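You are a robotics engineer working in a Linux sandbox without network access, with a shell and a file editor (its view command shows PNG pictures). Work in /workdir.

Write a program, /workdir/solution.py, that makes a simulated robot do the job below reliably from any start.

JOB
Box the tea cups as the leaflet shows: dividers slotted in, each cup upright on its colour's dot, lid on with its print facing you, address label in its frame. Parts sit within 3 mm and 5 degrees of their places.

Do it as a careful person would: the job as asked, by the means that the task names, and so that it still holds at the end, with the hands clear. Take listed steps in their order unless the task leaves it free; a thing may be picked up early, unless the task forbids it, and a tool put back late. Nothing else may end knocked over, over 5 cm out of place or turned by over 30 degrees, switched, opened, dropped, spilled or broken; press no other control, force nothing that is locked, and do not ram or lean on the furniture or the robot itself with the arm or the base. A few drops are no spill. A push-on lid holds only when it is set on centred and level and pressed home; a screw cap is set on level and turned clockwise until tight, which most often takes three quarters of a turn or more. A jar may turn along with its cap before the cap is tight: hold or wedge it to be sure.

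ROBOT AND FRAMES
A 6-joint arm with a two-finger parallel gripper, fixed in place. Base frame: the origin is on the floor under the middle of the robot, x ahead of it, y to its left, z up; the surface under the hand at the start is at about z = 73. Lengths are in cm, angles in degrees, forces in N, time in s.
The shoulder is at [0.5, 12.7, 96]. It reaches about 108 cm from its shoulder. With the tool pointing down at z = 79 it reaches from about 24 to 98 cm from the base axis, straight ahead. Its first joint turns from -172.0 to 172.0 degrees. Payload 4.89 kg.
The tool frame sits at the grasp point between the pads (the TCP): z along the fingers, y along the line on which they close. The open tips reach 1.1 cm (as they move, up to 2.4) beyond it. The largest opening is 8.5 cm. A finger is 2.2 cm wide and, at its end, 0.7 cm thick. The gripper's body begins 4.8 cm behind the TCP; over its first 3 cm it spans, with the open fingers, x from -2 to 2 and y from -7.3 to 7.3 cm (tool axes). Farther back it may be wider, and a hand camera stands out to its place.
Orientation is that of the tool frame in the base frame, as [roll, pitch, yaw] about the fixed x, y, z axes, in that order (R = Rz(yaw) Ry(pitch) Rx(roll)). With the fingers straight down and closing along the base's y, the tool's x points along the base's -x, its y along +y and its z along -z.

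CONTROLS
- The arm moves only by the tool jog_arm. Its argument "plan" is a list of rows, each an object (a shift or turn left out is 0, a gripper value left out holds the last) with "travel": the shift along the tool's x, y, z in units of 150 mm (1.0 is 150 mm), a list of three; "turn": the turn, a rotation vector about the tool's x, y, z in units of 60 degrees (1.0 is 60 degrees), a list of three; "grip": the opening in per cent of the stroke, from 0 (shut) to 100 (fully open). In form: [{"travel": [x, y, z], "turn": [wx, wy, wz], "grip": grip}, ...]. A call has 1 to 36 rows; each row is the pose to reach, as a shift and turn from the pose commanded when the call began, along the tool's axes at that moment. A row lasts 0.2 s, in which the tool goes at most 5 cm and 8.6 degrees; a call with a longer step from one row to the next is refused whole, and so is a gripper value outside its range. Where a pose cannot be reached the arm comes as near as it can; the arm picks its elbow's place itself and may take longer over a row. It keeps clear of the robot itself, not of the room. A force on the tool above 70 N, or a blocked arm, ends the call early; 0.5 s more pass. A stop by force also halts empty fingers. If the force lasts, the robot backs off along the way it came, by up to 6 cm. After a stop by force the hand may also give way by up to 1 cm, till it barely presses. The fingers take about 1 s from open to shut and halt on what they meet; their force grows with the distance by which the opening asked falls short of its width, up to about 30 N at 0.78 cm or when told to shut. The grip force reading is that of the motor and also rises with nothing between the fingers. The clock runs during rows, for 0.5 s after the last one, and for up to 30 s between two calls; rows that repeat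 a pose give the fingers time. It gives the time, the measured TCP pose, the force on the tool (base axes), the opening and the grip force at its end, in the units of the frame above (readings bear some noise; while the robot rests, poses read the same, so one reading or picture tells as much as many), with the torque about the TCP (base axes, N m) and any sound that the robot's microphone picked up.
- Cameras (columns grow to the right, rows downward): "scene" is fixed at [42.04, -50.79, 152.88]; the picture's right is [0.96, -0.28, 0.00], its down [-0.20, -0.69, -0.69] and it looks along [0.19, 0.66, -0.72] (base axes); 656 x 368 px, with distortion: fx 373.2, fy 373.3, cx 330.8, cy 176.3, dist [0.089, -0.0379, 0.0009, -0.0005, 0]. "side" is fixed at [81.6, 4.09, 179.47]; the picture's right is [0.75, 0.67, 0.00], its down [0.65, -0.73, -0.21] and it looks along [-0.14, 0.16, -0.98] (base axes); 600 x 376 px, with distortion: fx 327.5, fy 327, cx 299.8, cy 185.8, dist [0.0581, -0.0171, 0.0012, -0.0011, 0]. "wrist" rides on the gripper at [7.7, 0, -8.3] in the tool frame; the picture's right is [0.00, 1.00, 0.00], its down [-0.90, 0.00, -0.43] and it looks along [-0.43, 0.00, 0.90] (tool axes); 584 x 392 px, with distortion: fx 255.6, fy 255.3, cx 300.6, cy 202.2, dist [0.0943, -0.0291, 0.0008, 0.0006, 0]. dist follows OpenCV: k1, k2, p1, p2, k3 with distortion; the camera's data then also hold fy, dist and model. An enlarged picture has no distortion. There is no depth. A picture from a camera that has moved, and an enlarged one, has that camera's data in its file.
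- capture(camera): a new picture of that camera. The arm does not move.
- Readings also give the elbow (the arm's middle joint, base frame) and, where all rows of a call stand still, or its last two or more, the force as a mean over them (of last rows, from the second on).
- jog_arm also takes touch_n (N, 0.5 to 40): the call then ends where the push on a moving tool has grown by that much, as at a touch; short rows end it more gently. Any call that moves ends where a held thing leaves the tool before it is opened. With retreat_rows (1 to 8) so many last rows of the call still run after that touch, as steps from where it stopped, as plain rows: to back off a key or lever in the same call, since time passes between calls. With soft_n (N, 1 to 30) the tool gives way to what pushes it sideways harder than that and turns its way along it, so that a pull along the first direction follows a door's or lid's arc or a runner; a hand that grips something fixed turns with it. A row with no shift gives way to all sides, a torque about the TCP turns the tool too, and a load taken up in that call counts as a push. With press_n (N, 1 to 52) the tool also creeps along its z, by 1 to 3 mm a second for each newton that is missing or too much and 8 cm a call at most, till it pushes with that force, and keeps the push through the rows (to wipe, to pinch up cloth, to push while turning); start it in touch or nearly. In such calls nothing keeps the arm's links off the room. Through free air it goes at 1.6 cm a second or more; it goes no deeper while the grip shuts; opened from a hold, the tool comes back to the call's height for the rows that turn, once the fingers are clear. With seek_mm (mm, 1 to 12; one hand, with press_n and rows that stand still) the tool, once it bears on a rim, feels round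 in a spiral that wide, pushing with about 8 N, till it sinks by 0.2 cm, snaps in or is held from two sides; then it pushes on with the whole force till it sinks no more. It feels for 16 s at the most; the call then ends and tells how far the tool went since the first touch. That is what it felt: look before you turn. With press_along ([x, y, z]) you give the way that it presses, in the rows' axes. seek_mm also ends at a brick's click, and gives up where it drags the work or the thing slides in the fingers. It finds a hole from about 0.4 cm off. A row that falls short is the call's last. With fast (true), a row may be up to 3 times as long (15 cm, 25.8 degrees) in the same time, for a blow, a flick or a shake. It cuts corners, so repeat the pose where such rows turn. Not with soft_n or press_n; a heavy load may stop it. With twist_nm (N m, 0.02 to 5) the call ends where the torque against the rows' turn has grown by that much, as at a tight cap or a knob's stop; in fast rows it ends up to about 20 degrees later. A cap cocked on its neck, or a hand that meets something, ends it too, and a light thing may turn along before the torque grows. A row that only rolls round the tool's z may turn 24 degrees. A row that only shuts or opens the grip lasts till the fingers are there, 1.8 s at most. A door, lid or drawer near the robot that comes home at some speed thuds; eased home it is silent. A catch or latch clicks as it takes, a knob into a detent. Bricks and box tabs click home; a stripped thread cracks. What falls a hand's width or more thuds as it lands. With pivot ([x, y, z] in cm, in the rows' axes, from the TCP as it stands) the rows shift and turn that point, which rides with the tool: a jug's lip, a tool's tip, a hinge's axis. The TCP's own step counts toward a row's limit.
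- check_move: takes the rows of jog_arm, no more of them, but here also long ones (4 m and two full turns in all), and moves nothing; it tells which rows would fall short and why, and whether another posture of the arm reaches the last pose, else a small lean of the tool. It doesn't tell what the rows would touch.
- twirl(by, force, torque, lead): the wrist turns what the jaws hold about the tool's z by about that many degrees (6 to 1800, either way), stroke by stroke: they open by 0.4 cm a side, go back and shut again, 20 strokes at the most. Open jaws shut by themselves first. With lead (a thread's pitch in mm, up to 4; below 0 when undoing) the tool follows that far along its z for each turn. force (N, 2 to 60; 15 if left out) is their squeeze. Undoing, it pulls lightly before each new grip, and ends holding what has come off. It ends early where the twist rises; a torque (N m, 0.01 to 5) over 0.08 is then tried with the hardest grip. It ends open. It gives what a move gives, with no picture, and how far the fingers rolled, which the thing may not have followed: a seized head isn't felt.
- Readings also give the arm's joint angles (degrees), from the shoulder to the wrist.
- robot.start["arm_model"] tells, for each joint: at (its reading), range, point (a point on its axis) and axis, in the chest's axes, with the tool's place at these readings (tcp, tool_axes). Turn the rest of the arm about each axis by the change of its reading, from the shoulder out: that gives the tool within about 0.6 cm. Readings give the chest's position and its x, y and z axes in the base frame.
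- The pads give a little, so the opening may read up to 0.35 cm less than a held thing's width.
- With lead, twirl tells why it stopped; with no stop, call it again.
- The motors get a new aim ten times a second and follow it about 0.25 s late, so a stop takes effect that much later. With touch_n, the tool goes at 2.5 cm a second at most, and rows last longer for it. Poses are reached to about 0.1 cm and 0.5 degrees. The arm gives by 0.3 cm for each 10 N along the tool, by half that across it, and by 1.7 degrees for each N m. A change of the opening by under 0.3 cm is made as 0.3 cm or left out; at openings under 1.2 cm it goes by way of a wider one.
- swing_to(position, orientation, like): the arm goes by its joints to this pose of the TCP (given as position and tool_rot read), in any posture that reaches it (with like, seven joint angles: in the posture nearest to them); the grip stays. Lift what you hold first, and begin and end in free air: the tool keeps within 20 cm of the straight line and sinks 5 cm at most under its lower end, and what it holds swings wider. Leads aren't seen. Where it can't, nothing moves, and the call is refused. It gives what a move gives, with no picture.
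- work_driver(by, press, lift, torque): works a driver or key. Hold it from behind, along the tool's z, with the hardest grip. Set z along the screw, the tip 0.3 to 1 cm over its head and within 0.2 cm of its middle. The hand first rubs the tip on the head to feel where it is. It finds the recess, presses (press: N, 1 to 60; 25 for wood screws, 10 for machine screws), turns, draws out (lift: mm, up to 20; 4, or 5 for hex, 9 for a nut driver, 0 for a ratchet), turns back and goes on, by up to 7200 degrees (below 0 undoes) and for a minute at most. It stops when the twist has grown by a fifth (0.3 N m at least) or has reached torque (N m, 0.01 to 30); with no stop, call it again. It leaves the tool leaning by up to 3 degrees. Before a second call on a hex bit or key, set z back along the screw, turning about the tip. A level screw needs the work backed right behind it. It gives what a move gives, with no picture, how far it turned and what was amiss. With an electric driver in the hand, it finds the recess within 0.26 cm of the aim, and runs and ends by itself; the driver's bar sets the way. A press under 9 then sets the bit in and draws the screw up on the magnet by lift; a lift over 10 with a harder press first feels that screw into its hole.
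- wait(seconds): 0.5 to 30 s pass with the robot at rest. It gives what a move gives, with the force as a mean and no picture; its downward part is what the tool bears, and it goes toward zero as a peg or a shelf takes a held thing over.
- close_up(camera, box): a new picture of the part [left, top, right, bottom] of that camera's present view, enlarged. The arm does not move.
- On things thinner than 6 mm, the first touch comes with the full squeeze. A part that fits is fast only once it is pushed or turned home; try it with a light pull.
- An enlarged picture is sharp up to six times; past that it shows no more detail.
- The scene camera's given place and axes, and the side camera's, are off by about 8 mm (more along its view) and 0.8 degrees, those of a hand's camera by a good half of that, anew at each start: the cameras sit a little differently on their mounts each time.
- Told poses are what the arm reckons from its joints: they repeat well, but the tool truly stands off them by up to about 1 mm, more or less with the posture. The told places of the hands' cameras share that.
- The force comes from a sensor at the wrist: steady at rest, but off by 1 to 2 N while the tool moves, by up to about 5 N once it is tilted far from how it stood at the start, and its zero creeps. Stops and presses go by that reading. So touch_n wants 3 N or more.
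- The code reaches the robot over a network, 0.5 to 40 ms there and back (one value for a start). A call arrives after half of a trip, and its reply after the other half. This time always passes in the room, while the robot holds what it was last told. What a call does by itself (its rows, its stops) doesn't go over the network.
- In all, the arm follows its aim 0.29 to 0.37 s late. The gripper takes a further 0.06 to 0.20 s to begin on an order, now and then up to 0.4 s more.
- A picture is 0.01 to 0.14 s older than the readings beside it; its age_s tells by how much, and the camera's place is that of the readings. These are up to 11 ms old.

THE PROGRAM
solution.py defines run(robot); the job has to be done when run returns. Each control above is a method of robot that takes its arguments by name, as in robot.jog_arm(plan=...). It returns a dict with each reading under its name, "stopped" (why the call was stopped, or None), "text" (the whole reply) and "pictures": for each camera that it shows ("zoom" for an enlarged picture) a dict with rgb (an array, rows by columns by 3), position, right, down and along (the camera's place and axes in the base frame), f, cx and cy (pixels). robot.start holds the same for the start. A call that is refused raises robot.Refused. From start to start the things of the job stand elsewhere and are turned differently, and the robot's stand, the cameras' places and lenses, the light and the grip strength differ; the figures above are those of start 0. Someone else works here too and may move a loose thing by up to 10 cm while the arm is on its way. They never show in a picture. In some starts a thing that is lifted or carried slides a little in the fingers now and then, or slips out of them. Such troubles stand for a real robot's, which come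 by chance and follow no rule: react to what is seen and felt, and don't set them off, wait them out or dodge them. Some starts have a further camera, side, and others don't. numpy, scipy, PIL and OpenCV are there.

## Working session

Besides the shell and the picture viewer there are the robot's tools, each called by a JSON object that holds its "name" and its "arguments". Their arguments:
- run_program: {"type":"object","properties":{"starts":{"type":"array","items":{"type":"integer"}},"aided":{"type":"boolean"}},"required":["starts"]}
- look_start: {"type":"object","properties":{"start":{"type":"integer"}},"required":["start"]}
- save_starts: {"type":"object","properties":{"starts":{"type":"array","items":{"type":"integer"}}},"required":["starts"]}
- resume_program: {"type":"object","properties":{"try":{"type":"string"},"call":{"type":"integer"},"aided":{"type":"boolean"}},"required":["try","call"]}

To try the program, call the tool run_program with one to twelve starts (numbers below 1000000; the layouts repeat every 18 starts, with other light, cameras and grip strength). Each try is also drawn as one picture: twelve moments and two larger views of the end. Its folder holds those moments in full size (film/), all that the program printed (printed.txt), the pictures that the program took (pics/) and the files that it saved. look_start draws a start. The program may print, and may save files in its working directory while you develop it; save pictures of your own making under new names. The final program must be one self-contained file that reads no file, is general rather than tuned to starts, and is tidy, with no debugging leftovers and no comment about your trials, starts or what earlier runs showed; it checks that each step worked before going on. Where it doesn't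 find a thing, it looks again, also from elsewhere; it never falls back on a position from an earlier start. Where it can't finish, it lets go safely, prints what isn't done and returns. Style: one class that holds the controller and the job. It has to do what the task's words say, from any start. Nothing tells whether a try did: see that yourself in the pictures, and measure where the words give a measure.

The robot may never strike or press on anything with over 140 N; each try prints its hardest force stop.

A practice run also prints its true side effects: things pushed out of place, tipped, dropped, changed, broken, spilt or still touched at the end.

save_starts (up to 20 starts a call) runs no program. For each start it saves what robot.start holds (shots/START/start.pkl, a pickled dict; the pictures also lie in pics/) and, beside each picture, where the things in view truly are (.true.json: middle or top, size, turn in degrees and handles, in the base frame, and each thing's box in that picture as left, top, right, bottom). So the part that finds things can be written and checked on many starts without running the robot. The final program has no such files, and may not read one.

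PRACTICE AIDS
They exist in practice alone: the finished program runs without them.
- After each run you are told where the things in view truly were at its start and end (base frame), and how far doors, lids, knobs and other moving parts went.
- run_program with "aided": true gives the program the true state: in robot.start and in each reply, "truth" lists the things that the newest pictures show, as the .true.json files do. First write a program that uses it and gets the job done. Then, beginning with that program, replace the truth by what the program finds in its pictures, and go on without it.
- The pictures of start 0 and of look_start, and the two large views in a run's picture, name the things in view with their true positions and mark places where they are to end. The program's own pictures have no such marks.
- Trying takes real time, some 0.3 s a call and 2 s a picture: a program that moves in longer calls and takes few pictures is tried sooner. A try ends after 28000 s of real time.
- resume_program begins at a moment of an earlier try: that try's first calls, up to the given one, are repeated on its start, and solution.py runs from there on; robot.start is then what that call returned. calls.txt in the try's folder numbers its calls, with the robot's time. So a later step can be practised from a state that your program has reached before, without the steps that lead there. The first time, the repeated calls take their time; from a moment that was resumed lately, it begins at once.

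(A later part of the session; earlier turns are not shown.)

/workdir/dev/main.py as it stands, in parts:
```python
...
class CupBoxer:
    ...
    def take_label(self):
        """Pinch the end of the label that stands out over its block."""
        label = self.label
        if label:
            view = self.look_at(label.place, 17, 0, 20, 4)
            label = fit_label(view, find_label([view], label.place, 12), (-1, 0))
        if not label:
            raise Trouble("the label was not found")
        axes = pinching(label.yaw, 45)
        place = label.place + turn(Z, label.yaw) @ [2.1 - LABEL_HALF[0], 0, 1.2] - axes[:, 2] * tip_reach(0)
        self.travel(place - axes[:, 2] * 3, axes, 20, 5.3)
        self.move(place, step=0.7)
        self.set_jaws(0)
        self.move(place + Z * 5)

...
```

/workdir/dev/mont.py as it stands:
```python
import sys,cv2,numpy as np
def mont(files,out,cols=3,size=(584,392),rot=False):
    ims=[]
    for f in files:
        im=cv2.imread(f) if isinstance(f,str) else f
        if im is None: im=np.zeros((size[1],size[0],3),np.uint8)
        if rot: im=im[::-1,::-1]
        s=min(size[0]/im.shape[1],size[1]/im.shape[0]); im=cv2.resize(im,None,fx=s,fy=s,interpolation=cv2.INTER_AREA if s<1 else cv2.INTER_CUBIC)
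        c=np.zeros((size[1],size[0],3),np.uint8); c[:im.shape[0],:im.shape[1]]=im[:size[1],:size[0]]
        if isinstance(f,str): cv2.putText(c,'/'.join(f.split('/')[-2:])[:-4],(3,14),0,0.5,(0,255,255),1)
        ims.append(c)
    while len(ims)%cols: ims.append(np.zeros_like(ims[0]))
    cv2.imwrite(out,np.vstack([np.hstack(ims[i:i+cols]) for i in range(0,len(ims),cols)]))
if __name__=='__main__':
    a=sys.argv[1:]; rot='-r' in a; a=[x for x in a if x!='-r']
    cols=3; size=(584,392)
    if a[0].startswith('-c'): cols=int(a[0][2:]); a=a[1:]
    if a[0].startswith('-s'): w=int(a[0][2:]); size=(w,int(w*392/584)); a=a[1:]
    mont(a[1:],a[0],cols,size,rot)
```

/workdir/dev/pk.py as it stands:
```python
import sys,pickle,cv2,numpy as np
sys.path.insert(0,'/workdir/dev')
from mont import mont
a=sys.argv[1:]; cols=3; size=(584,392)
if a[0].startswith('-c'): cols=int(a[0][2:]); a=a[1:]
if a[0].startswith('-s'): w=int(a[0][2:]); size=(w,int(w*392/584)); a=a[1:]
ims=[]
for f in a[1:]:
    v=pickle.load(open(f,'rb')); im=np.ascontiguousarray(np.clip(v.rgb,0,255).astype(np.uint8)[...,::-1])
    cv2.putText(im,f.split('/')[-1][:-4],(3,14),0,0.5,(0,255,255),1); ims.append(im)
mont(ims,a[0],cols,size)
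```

{"name": "run_program", "arguments": {"starts": [5,15,11,0,12,6]}}

```text
start 5: the program ran to its end; ended at 795 s after 385 calls; force stops 0; side effects: none; picture: runs/022_start5/film.png
truly, at the start (base frame, cm): long divider middle [50.0, 33.0, 75.5], turned -90.0 degrees; short divider middle [62.5, 3.0, 75.5], turned -90.0 degrees; short divider middle [67.0, 3.0, 75.5], turned -90.0 degrees; short divider middle [71.5, 3.0, 75.5], turned -90.0 degrees; short divider middle [76.0, 3.0, 75.5], turned -90.0 degrees; blue tea cup middle [44.8, 23.6, 76.1], turned 101.0 degrees; green tea cup middle [44.7, 45.2, 76.1], turned -65.0 degrees; yellow tea cup middle [41.8, 32.2, 76.1], turned 103.0 degrees; red tea cup middle [62.5, 55.1, 76.1], turned -151.0 degrees; white tea cup middle [71.0, 46.6, 76.1], turned 59.0 degrees; yellow tea cup middle [55.9, 24.5, 76.1], turned -129.0 degrees; red tea cup middle [59.5, 64.0, 76.1], turned -18.0 degrees; white tea cup middle [56.5, 39.0, 76.1], turned -47.0 degrees; blue tea cup middle [90.7, 52.6, 76.1], turned -51.0 degrees; green tea cup middle [54.7, 49.3, 76.1], turned -17.0 degrees; gift box lid middle [48.9, 0.7, 77.8], turned -91.0 degrees
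truly, at the end (base frame, cm): long divider middle [67.5, 27.1, 76.2], turned -90.0 degrees; short divider middle [67.4, 19.7, 76.2], turned 180.0 degrees; short divider middle [67.4, 24.6, 76.2], turned 180.0 degrees; short divider middle [67.5, 34.4, 76.2], turned -180.0 degrees; short divider middle [67.5, 29.5, 76.2], turned 180.0 degrees; blue tea cup middle [69.9, 22.2, 77.3], turned 101.0 degrees; green tea cup middle [69.9, 17.3, 77.3], turned -65.0 degrees; yellow tea cup middle [69.9, 36.9, 77.3], turned 103.0 degrees; red tea cup middle [69.9, 32.0, 77.3], turned -153.0 degrees; white tea cup middle [65.0, 17.3, 77.3], turned 59.0 degrees; yellow tea cup middle [65.0, 27.1, 77.3], turned -134.0 degrees; red tea cup middle [65.0, 22.2, 77.3], turned -18.0 degrees; white tea cup middle [69.9, 27.0, 77.3], turned -67.0 degrees; blue tea cup middle [65.0, 36.9, 77.3], turned -66.0 degrees; green tea cup middle [65.0, 32.0, 77.3], turned -17.0 degrees; gift box lid middle [67.6, 27.1, 79.0], turned -90.0 degrees
!! put_cup #166 a red cup slipped out of the fingers
!! not home cup_is_home #170
!! take_cup #275 the jaws missed a blue cup
!! not home cup_is_home #279
Done: the cups are boxed, the lid is on and the label is in its frame.

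start 15: the program ran to its end; ended at 883 s after 450 calls; force stops 0; side effects: none; picture: runs/022_start15/film.png
truly, at the start (base frame, cm): long divider middle [65.0, 23.0, 75.5], turned -90.0 degrees; short divider middle [77.5, -7.0, 75.5], turned -90.0 degrees; short divider middle [82.0, -7.0, 75.5], turned -90.0 degrees; short divider middle [86.5, -7.0, 75.5], turned -90.0 degrees; short divider middle [91.0, -7.0, 75.5], turned -90.0 degrees; blue tea cup middle [70.2, 29.7, 76.1], turned -113.0 degrees; green tea cup middle [71.9, 14.8, 76.1], turned 52.0 degrees; yellow tea cup middle [101.7, 45.4, 76.1], turned -54.0 degrees; red tea cup middle [63.3, 53.0, 76.1], turned 28.0 degrees; white tea cup middle [77.6, 36.8, 76.1], turned 147.0 degrees; yellow tea cup middle [94.7, 48.5, 76.1], turned 105.0 degrees; red tea cup middle [88.2, 44.0, 76.1], turned 175.0 degrees; white tea cup middle [59.3, 36.0, 76.1], turned 154.0 degrees; blue tea cup middle [76.9, 46.0, 76.1], turned -98.0 degrees; green tea cup middle [57.6, 29.0, 76.1], turned 110.0 degrees; gift box lid middle [65.2, -6.8, 77.8], turned -95.0 degrees
truly, at the end (base frame, cm): long divider middle [82.6, 17.1, 76.2], turned -90.0 degrees; short divider middle [82.6, 24.4, 76.2], turned 0.0 degrees; short divider middle [82.6, 19.5, 76.2], turned 0.0 degrees; short divider middle [82.5, 9.7, 76.2], turned 0.0 degrees; short divider middle [82.5, 14.6, 76.2], turned 0.0 degrees; blue tea cup middle [85.0, 12.2, 77.3], turned -114.0 degrees; green tea cup middle [71.9, 14.8, 76.1], turned 52.0 degrees; yellow tea cup middle [102.5, 47.2, 76.1], turned -56.0 degrees; red tea cup middle [85.0, 22.0, 77.3], turned 32.0 degrees; white tea cup middle [80.1, 7.3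, 77.3], turned 147.0 degrees; yellow tea cup middle [84.9, 26.8, 77.3], turned 165.0 degrees; red tea cup middle [80.1, 12.2, 77.3], turned 145.0 degrees; white tea cup middle [85.0, 17.1, 77.3], turned 154.0 degrees; blue tea cup middle [76.9, 46.0, 76.1], turned -98.0 degrees; green tea cup middle [85.0, 7.3, 77.3], turned 97.0 degrees; gift box lid middle [65.2, -6.8, 77.8], turned -95.0 degrees
!! take_cup #119 a green cup is not where it was seen
!! not home cup_is_home #123
!! put_cup #148 a green cup slipped out of the fingers
!! not home cup_is_home #152
!! not home cup_is_home #237
!! take_cup #337 the jaws missed a yellow cup
!! not home cup_is_home #341
!! plan_cup_grip #357 there is no room to take a yellow cup
!! not home cup_is_home #361
!! plan_cup_grip #391 there is no room to take a yellow cup
!! not home cup_is_home #395
!! plan_cup_grip #411 there is no room to take a yellow cup
!! not home cup_is_home #415
!! plan_cup_grip #445 there is no room to take a yellow cup
!! not home cup_is_home #449
Stopped: there is no room to take a yellow cup. Not done: cup 8 (yellow), cup 9 (green), cup 10 (blue), the lid, the label.

start 11: the program ran to its end; ended at 755 s after 362 calls; force stops 0; side effects: none; picture: runs/022_start11/film.png
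truly, at the start (base frame, cm): long divider middle [60.0, 23.0, 75.5], turned -90.0 degrees; short divider middle [72.5, -7.0, 75.5], turned -90.0 degrees; short divider middle [77.0, -7.0, 75.5], turned -90.0 degrees; short divider middle [81.5, -7.0, 75.5], turned -90.0 degrees; short divider middle [86.0, -7.0, 75.5], turned -90.0 degrees; blue tea cup middle [64.9, 7.8, 76.1], turned -27.0 degrees; green tea cup middle [83.6, 46.3, 76.1], turned 2.0 degrees; yellow tea cup middle [67.8, 35.2, 76.1], turned 77.0 degrees; red tea cup middle [55.5, 47.1, 76.1], turned 136.0 degrees; white tea cup middle [76.1, 45.2, 76.1], turned -57.0 degrees; yellow tea cup middle [66.3, 16.4, 76.1], turned -81.0 degrees; red tea cup middle [53.8, 35.2, 76.1], turned 107.0 degrees; white tea cup middle [78.0, 37.5, 76.1], turned -6.0 degrees; blue tea cup middle [97.4, 41.2, 76.1], turned -98.0 degrees; green tea cup middle [65.1, 24.3, 76.1], turned 112.0 degrees; gift box lid middle [60.7, -10.8, 77.8], turned -94.0 degrees
truly, at the end (base frame, cm): long divider middle [77.6, 17.0, 76.2], turned -90.0 degrees; short divider middle [77.5, 19.5, 76.2], turned 0.0 degrees; short divider middle [77.6, 24.4, 76.2], turned 0.0 degrees; short divider middle [77.5, 9.7, 76.2], turned 0.0 degrees; short divider middle [77.5, 14.6, 76.2], turned 0.0 degrees; green tea cup middle [75.0, 22.0, 77.3], turned 2.0 degrees; yellow tea cup middle [75.0, 17.1, 77.3], turned 77.0 degrees; red tea cup middle [75.1, 12.2, 77.3], turned 135.0 degrees; white tea cup middle [74.9, 7.3, 77.3], turned -57.0 degrees; yellow tea cup middle [79.9, 26.9, 77.3], turned -95.0 degrees; red tea cup middle [79.9, 22.0, 77.3], turned 121.0 degrees; white tea cup middle [79.9, 17.0, 77.3], turned -6.0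 degrees; blue tea cup middle [75.1, 26.9, 77.3], turned -98.0 degrees; green tea cup middle [79.9, 7.3, 77.3], turned 112.0 degrees; gift box lid middle [77.6, 17.1, 79.0], turned -90.0 degrees; white address label middle [77.6, 8.7, 81.0], turned -89.0 degrees
!! take_cup #170 a red cup is not where it was seen
!! not home cup_is_home #174
!! close_lid #316 a move ended early: the arm fell short
Done: the cups are boxed, the lid is on and the label is in its frame.

start 0: the program ran to its end; ended at 1015 s after 535 calls; force stops 0; side effects: none; picture: runs/022_start0/film.png
truly, at the start (base frame, cm): long divider middle [55.0, 18.0, 75.5], turned -90.0 degrees; short divider middle [67.5, -12.0, 75.5], turned -90.0 degrees; short divider middle [72.0, -12.0, 75.5], turned -90.0 degrees; short divider middle [76.5, -12.0, 75.5], turned -90.0 degrees; short divider middle [81.0, -12.0, 75.5], turned -90.0 degrees; blue tea cup middle [61.6, 8.8, 76.1], turned 17.0 degrees; green tea cup middle [62.6, 32.5, 76.1], turned -168.0 degrees; yellow tea cup middle [60.2, 24.6, 76.1], turned 45.0 degrees; red tea cup middle [54.4, 36.4, 76.1], turned -79.0 degrees; white tea cup middle [67.7, 50.1, 76.1], turned 64.0 degrees; yellow tea cup middle [71.0, 30.6, 76.1], turned 104.0 degrees; red tea cup middle [48.1, 27.6, 76.1], turned -131.0 degrees; white tea cup middle [88.9, 45.8, 76.1], turned -142.0 degrees; blue tea cup middle [59.2, 45.9, 76.1], turned 154.0 degrees; green tea cup middle [80.8, 34.0, 76.1], turned -167.0 degrees; gift box lid middle [55.2, -13.0, 77.8], turned -84.0 degrees
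truly, at the end (base frame, cm): long divider middle [72.5, 12.1, 76.2], turned -90.0 degrees; short divider middle [72.6, 4.7, 76.2], turned 0.0 degrees; short divider middle [72.6, 19.4, 76.2], turned 0.0 degrees; short divider middle [72.5, 9.6, 76.2], turned 0.0 degrees; short divider middle [72.6, 14.6, 76.2], turned 0.0 degrees; blue tea cup middle [74.9, 7.2, 77.3], turned -4.0 degrees; green tea cup middle [75.0, 2.4, 77.3], turned -168.0 degrees; yellow tea cup middle [74.9, 21.9, 77.3], turned 45.0 degrees; red tea cup middle [70.1, 7.2, 77.3], turned -81.0 degrees; white tea cup middle [74.8, 12.2, 77.3], turned 63.0 degrees; yellow tea cup middle [70.0, 12.1, 77.3], turned 119.0 degrees; red tea cup middle [74.9, 17.1, 77.3], turned -123.0 degrees; white tea cup middle [70.1, 2.3, 77.3], turned -142.0 degrees; blue tea cup middle [70.0, 21.9, 77.3], turned 155.0 degrees; green tea cup middle [70.0, 17.1, 77.3], turned -167.0 degrees; gift box lid middle [72.6, 12.1, 79.0], turned -90.0 degrees
!! slot_divider #79 a divider slipped out of the fingers
!! not home divider_is_home #82
!! not home label_is_home #430
!! take_label #446 the label was not found
!! not home label_is_home #449
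!! take_label #479 the label was not found
!! not home label_is_home #482
!! take_label #498 the label was not found
!! not home label_is_home #501
!! take_label #531 the label was not found
!! not home label_is_home #534
Stopped: the label was not found. Not done: the label.

start 12: the program ran to its end; ended at 973 s after 477 calls; force stops 0; side effects: none; picture: runs/022_start12/film.png
truly, at the start (base frame, cm): long divider middle [70.0, 28.0, 75.5], turned -90.0 degrees; short divider middle [82.5, -2.0, 75.5], turned -90.0 degrees; short divider middle [87.0, -2.0, 75.5], turned -90.0 degrees; short divider middle [91.5, -2.0, 75.5], turned -90.0 degrees; short divider middle [96.0, -2.0, 75.5], turned -90.0 degrees; blue tea cup middle [76.9, 20.2, 76.1], turned -165.0 degrees; green tea cup middle [76.2, 51.7, 76.1], turned 70.0 degrees; yellow tea cup middle [63.0, 55.9, 76.1], turned 158.0 degrees; red tea cup middle [62.8, 43.3, 76.1], turned -25.0 degrees; white tea cup middle [65.5, 33.1, 76.1], turned 45.0 degrees; yellow tea cup middle [89.7, 42.5, 76.1], turned 167.0 degrees; red tea cup middle [70.5, 58.5, 76.1], turned 92.0 degrees; white tea cup middle [78.1, 59.5, 76.1], turned 177.0 degrees; blue tea cup middle [90.5, 57.2, 76.1], turned 50.0 degrees; green tea cup middle [69.8, 52.3, 76.1], turned 7.0 degrees; gift box lid middle [72.1, 0.2, 77.8], turned -94.0 degrees
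truly, at the end (base frame, cm): long divider middle [87.5, 22.0, 76.2], turned -90.0 degrees; short divider middle [87.5, 24.4, 76.2], turned 0.0 degrees; short divider middle [87.5, 19.6, 76.2], turned 0.0 degrees; short divider middle [87.5, 14.7, 76.2], turned 0.0 degrees; short divider middle [87.5, 29.4, 76.2], turned 0.0 degrees; blue tea cup middle [90.0, 17.2, 77.3], turned 170.0 degrees; green tea cup middle [85.1, 26.9, 77.3], turned 69.0 degrees; yellow tea cup middle [89.9, 31.7, 77.3], turned 158.0 degrees; red tea cup middle [89.9, 26.9, 77.3], turned -25.0 degrees; white tea cup middle [89.9, 22.0, 77.3], turned 45.0 degrees; yellow tea cup middle [85.1, 22.1, 77.3], turned 167.0 degrees; red tea cup middle [85.1, 17.2, 77.3], turned 93.0 degrees; white tea cup middle [85.1, 12.2, 77.3], turned 177.0 degrees; blue tea cup middle [85.0, 31.8, 77.3], turned 50.0 degrees; green tea cup middle [89.9, 12.2, 77.3], turned 10.0 degrees; gift box lid middle [87.6, 22.1, 79.0], turned -90.0 degrees
!! put_cup #127 a green cup slipped out of the fingers
!! not home cup_is_home #131
!! close_lid #341 a move ended early: the arm fell short
!! not home label_is_home #372
!! take_label #388 the label was not found
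!! not home label_is_home #391
!! take_label #421 the label was not found
!! not home label_is_home #424
!! take_label #440 the label was not found
!! not home label_is_home #443
!! take_label #473 the label was not found
!! not home label_is_home #476
Stopped: the label was not found. Not done: the label.

start 6: the program ran to its end; ended at 868 s after 411 calls; force stops 0; side effects: none; picture: runs/022_start6/film.png
truly, at the start (base frame, cm): long divider middle [50.0, 18.0, 75.5], turned -90.0 degrees; short divider middle [62.5, -12.0, 75.5], turned -90.0 degrees; short divider middle [67.0, -12.0, 75.5], turned -90.0 degrees; short divider middle [71.5, -12.0, 75.5], turned -90.0 degrees; short divider middle [76.0, -12.0, 75.5], turned -90.0 degrees; blue tea cup middle [88.8, 37.1, 76.1], turned 34.0 degrees; green tea cup middle [79.5, 34.0, 76.1], turned 60.0 degrees; yellow tea cup middle [57.2, 29.2, 76.1], turned -167.0 degrees; red tea cup middle [67.9, 31.6, 76.1], turned 149.0 degrees; white tea cup middle [53.4, 37.4, 76.1], turned 140.0 degrees; yellow tea cup middle [81.3, 42.7, 76.1], turned 86.0 degrees; red tea cup middle [56.8, 10.6, 76.1], turned 171.0 degrees; white tea cup middle [70.9, 40.0, 76.1], turned 54.0 degrees; blue tea cup middle [63.0, 40.2, 76.1], turned 91.0 degrees; green tea cup middle [74.5, 48.2, 76.1], turned -154.0 degrees; gift box lid middle [52.2, -14.2, 77.8], turned -85.0 degrees
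truly, at the end (base frame, cm): long divider middle [67.6, 12.0, 76.2], turned -90.0 degrees; short divider middle [67.5, 14.4, 76.2], turned 0.0 degrees; short divider middle [67.6, 4.7, 76.2], turned 0.0 degrees; short divider middle [67.5, 19.4, 76.2], turned 0.0 degrees; short divider middle [67.5, 9.6, 76.2], turned 0.0 degrees; blue tea cup middle [65.0, 22.0, 77.3], turned 34.0 degrees; green tea cup middle [70.0, 2.2, 77.3], turned 60.0 degrees; yellow tea cup middle [69.9, 21.9, 77.3], turned -166.0 degrees; red tea cup middle [65.1, 7.2, 77.3], turned 150.0 degrees; white tea cup middle [70.0, 12.1, 77.3], turned 140.0 degrees; yellow tea cup middle [65.0, 12.1, 77.3], turned 86.0 degrees; red tea cup middle [70.0, 17.0, 77.3], turned 145.0 degrees; white tea cup middle [65.1, 2.3, 77.3], turned 54.0 degrees; blue tea cup middle [70.0, 7.2, 77.3], turned 91.0 degrees; green tea cup middle [65.0, 17.0, 77.3], turned -154.0 degrees; gift box lid middle [67.6, 12.1, 79.0], turned -90.0 degrees
!! not home label_is_home #306
!! take_label #322 the label was not found
!! not home label_is_home #325
!! take_label #355 the label was not found
!! not home label_is_home #358
!! take_label #374 the label was not found
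!! not home label_is_home #377
!! take_label #407 the label was not found
!! not home label_is_home #410
Stopped: the label was not found. Not done: the label.
```

```bash
cd /workdir && for r in 0 12 6 5 11; do echo == $r; awk '/^> stick_label/{n++} n==1' runs/022_start$r/log.txt | grep "fit_label\|< label_miss\|label_is_home\|look" | grep -v survey | head -24 | cut -c1-120 | grep -v "^  look" | tr '\n' ';' | sed 's/  = fit_label//g; s/place=//g'; echo; done; python3 dev/pk.py -c4 -s390 v/m.png $(for r in 0 12 6; do ls runs/022_start$r/v*take_label.pkl | head -1; ls runs/022_start$r/v*stick_label.pkl | head -1;  ls runs/022_start$r/v*stick_label.pkl | tail -1; ls runs/022_start$r/v*label_lies_right.pkl | head -1; done)
```

```text
== 0
 {[76.0, -23.09, 76.6] yaw=0.12 share=1.00}; {[72.42, 4.06, 81.05] yaw=-90.01 share=1.00};< label_miss [[-0.2, 0.34, 0.0] 0.01]; {[72.59, 3.8, 81.05] yaw=-90.03 share=1.00};< label_miss [[-0.03, -0.03, 0.0] -0.13];> label_is_home #428; None;< label_is_home False;
== 12
 {[90.99, -13.12, 76.6] yaw=0.07 share=1.00}; {[87.46, 13.93, 81.05] yaw=-90.58 share=1.00};< label_miss [[-0.09, 0.4, 0.0] -0.47]; {[87.45, 13.55, 81.05] yaw=-89.70 share=1.00};< label_miss [[-0.09, -0.09, 0.0] 0.26]; {[87.59, 13.62, 81.05] yaw=-90.55 share=1.00};< label_miss [[0.04, -0.06, 0.0] -0.65];> label_is_home #370; None;< label_is_home False;
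== 6
 {[71.09, -23.14, 76.58] yaw=0.08 share=1.00}; {[67.56, 3.86, 81.03] yaw=-89.88 share=1.00};< label_miss [[-0.19, 0.26, 0.0] 0.24]; {[67.79, 3.65, 81.03] yaw=-90.45 share=1.00};< label_miss [[0.06, 0.04, 0.0] -0.47];> label_is_home #304; None;< label_is_home False;
== 5
 {[70.94, -8.15, 76.54] yaw=0.02 share=1.00}; {[67.41, 18.89, 80.99] yaw=-89.60 share=1.00};< label_miss [[-0.09, 0.28, 0.0] 0.50]; {[67.51, 18.63, 80.99] yaw=-90.31 share=1.00};< label_miss [[-0.02, -0.07, 0.0] -0.24];> label_is_home #368; {[67.48, 18.68, 80.99] yaw=269.95 share=0.84};< label_miss [[-0.02, -0.07, 0.0] -0.10]; {[67.51, 18.65, 80.99] yaw=269.86 share=0.86};< label_miss [[-0.01, -0.06, 0.0] -0.13];< label_is_home True;
== 11
 {[81.05, -18.17, 76.61] yaw=0.03 share=1.00}; {[77.66, 8.93, 81.06] yaw=-90.42 share=1.00};< label_miss [[-0.02, 0.32, 0.0] -0.48]; {[77.56, 8.68, 81.06] yaw=-90.01 share=1.00};< label_miss [[-0.12, -0.05, 0.0] -0.02]; {[77.78, 8.67, 81.06] yaw=-89.89 share=1.00};< label_miss [[0.08, -0.04, 0.0] 0.03];> label_is_home #345; {[77.65, 8.73, 81.06] yaw=270.73 share=1.00};< label_miss [[0.02, -0.01, 0.0] 0.70]; {[77.69, 8.7, 81.06] yaw=270.76 share=1.00};< label_miss [[0.02, -0.02, 0.0] 0.77];< label_is_home True;
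```

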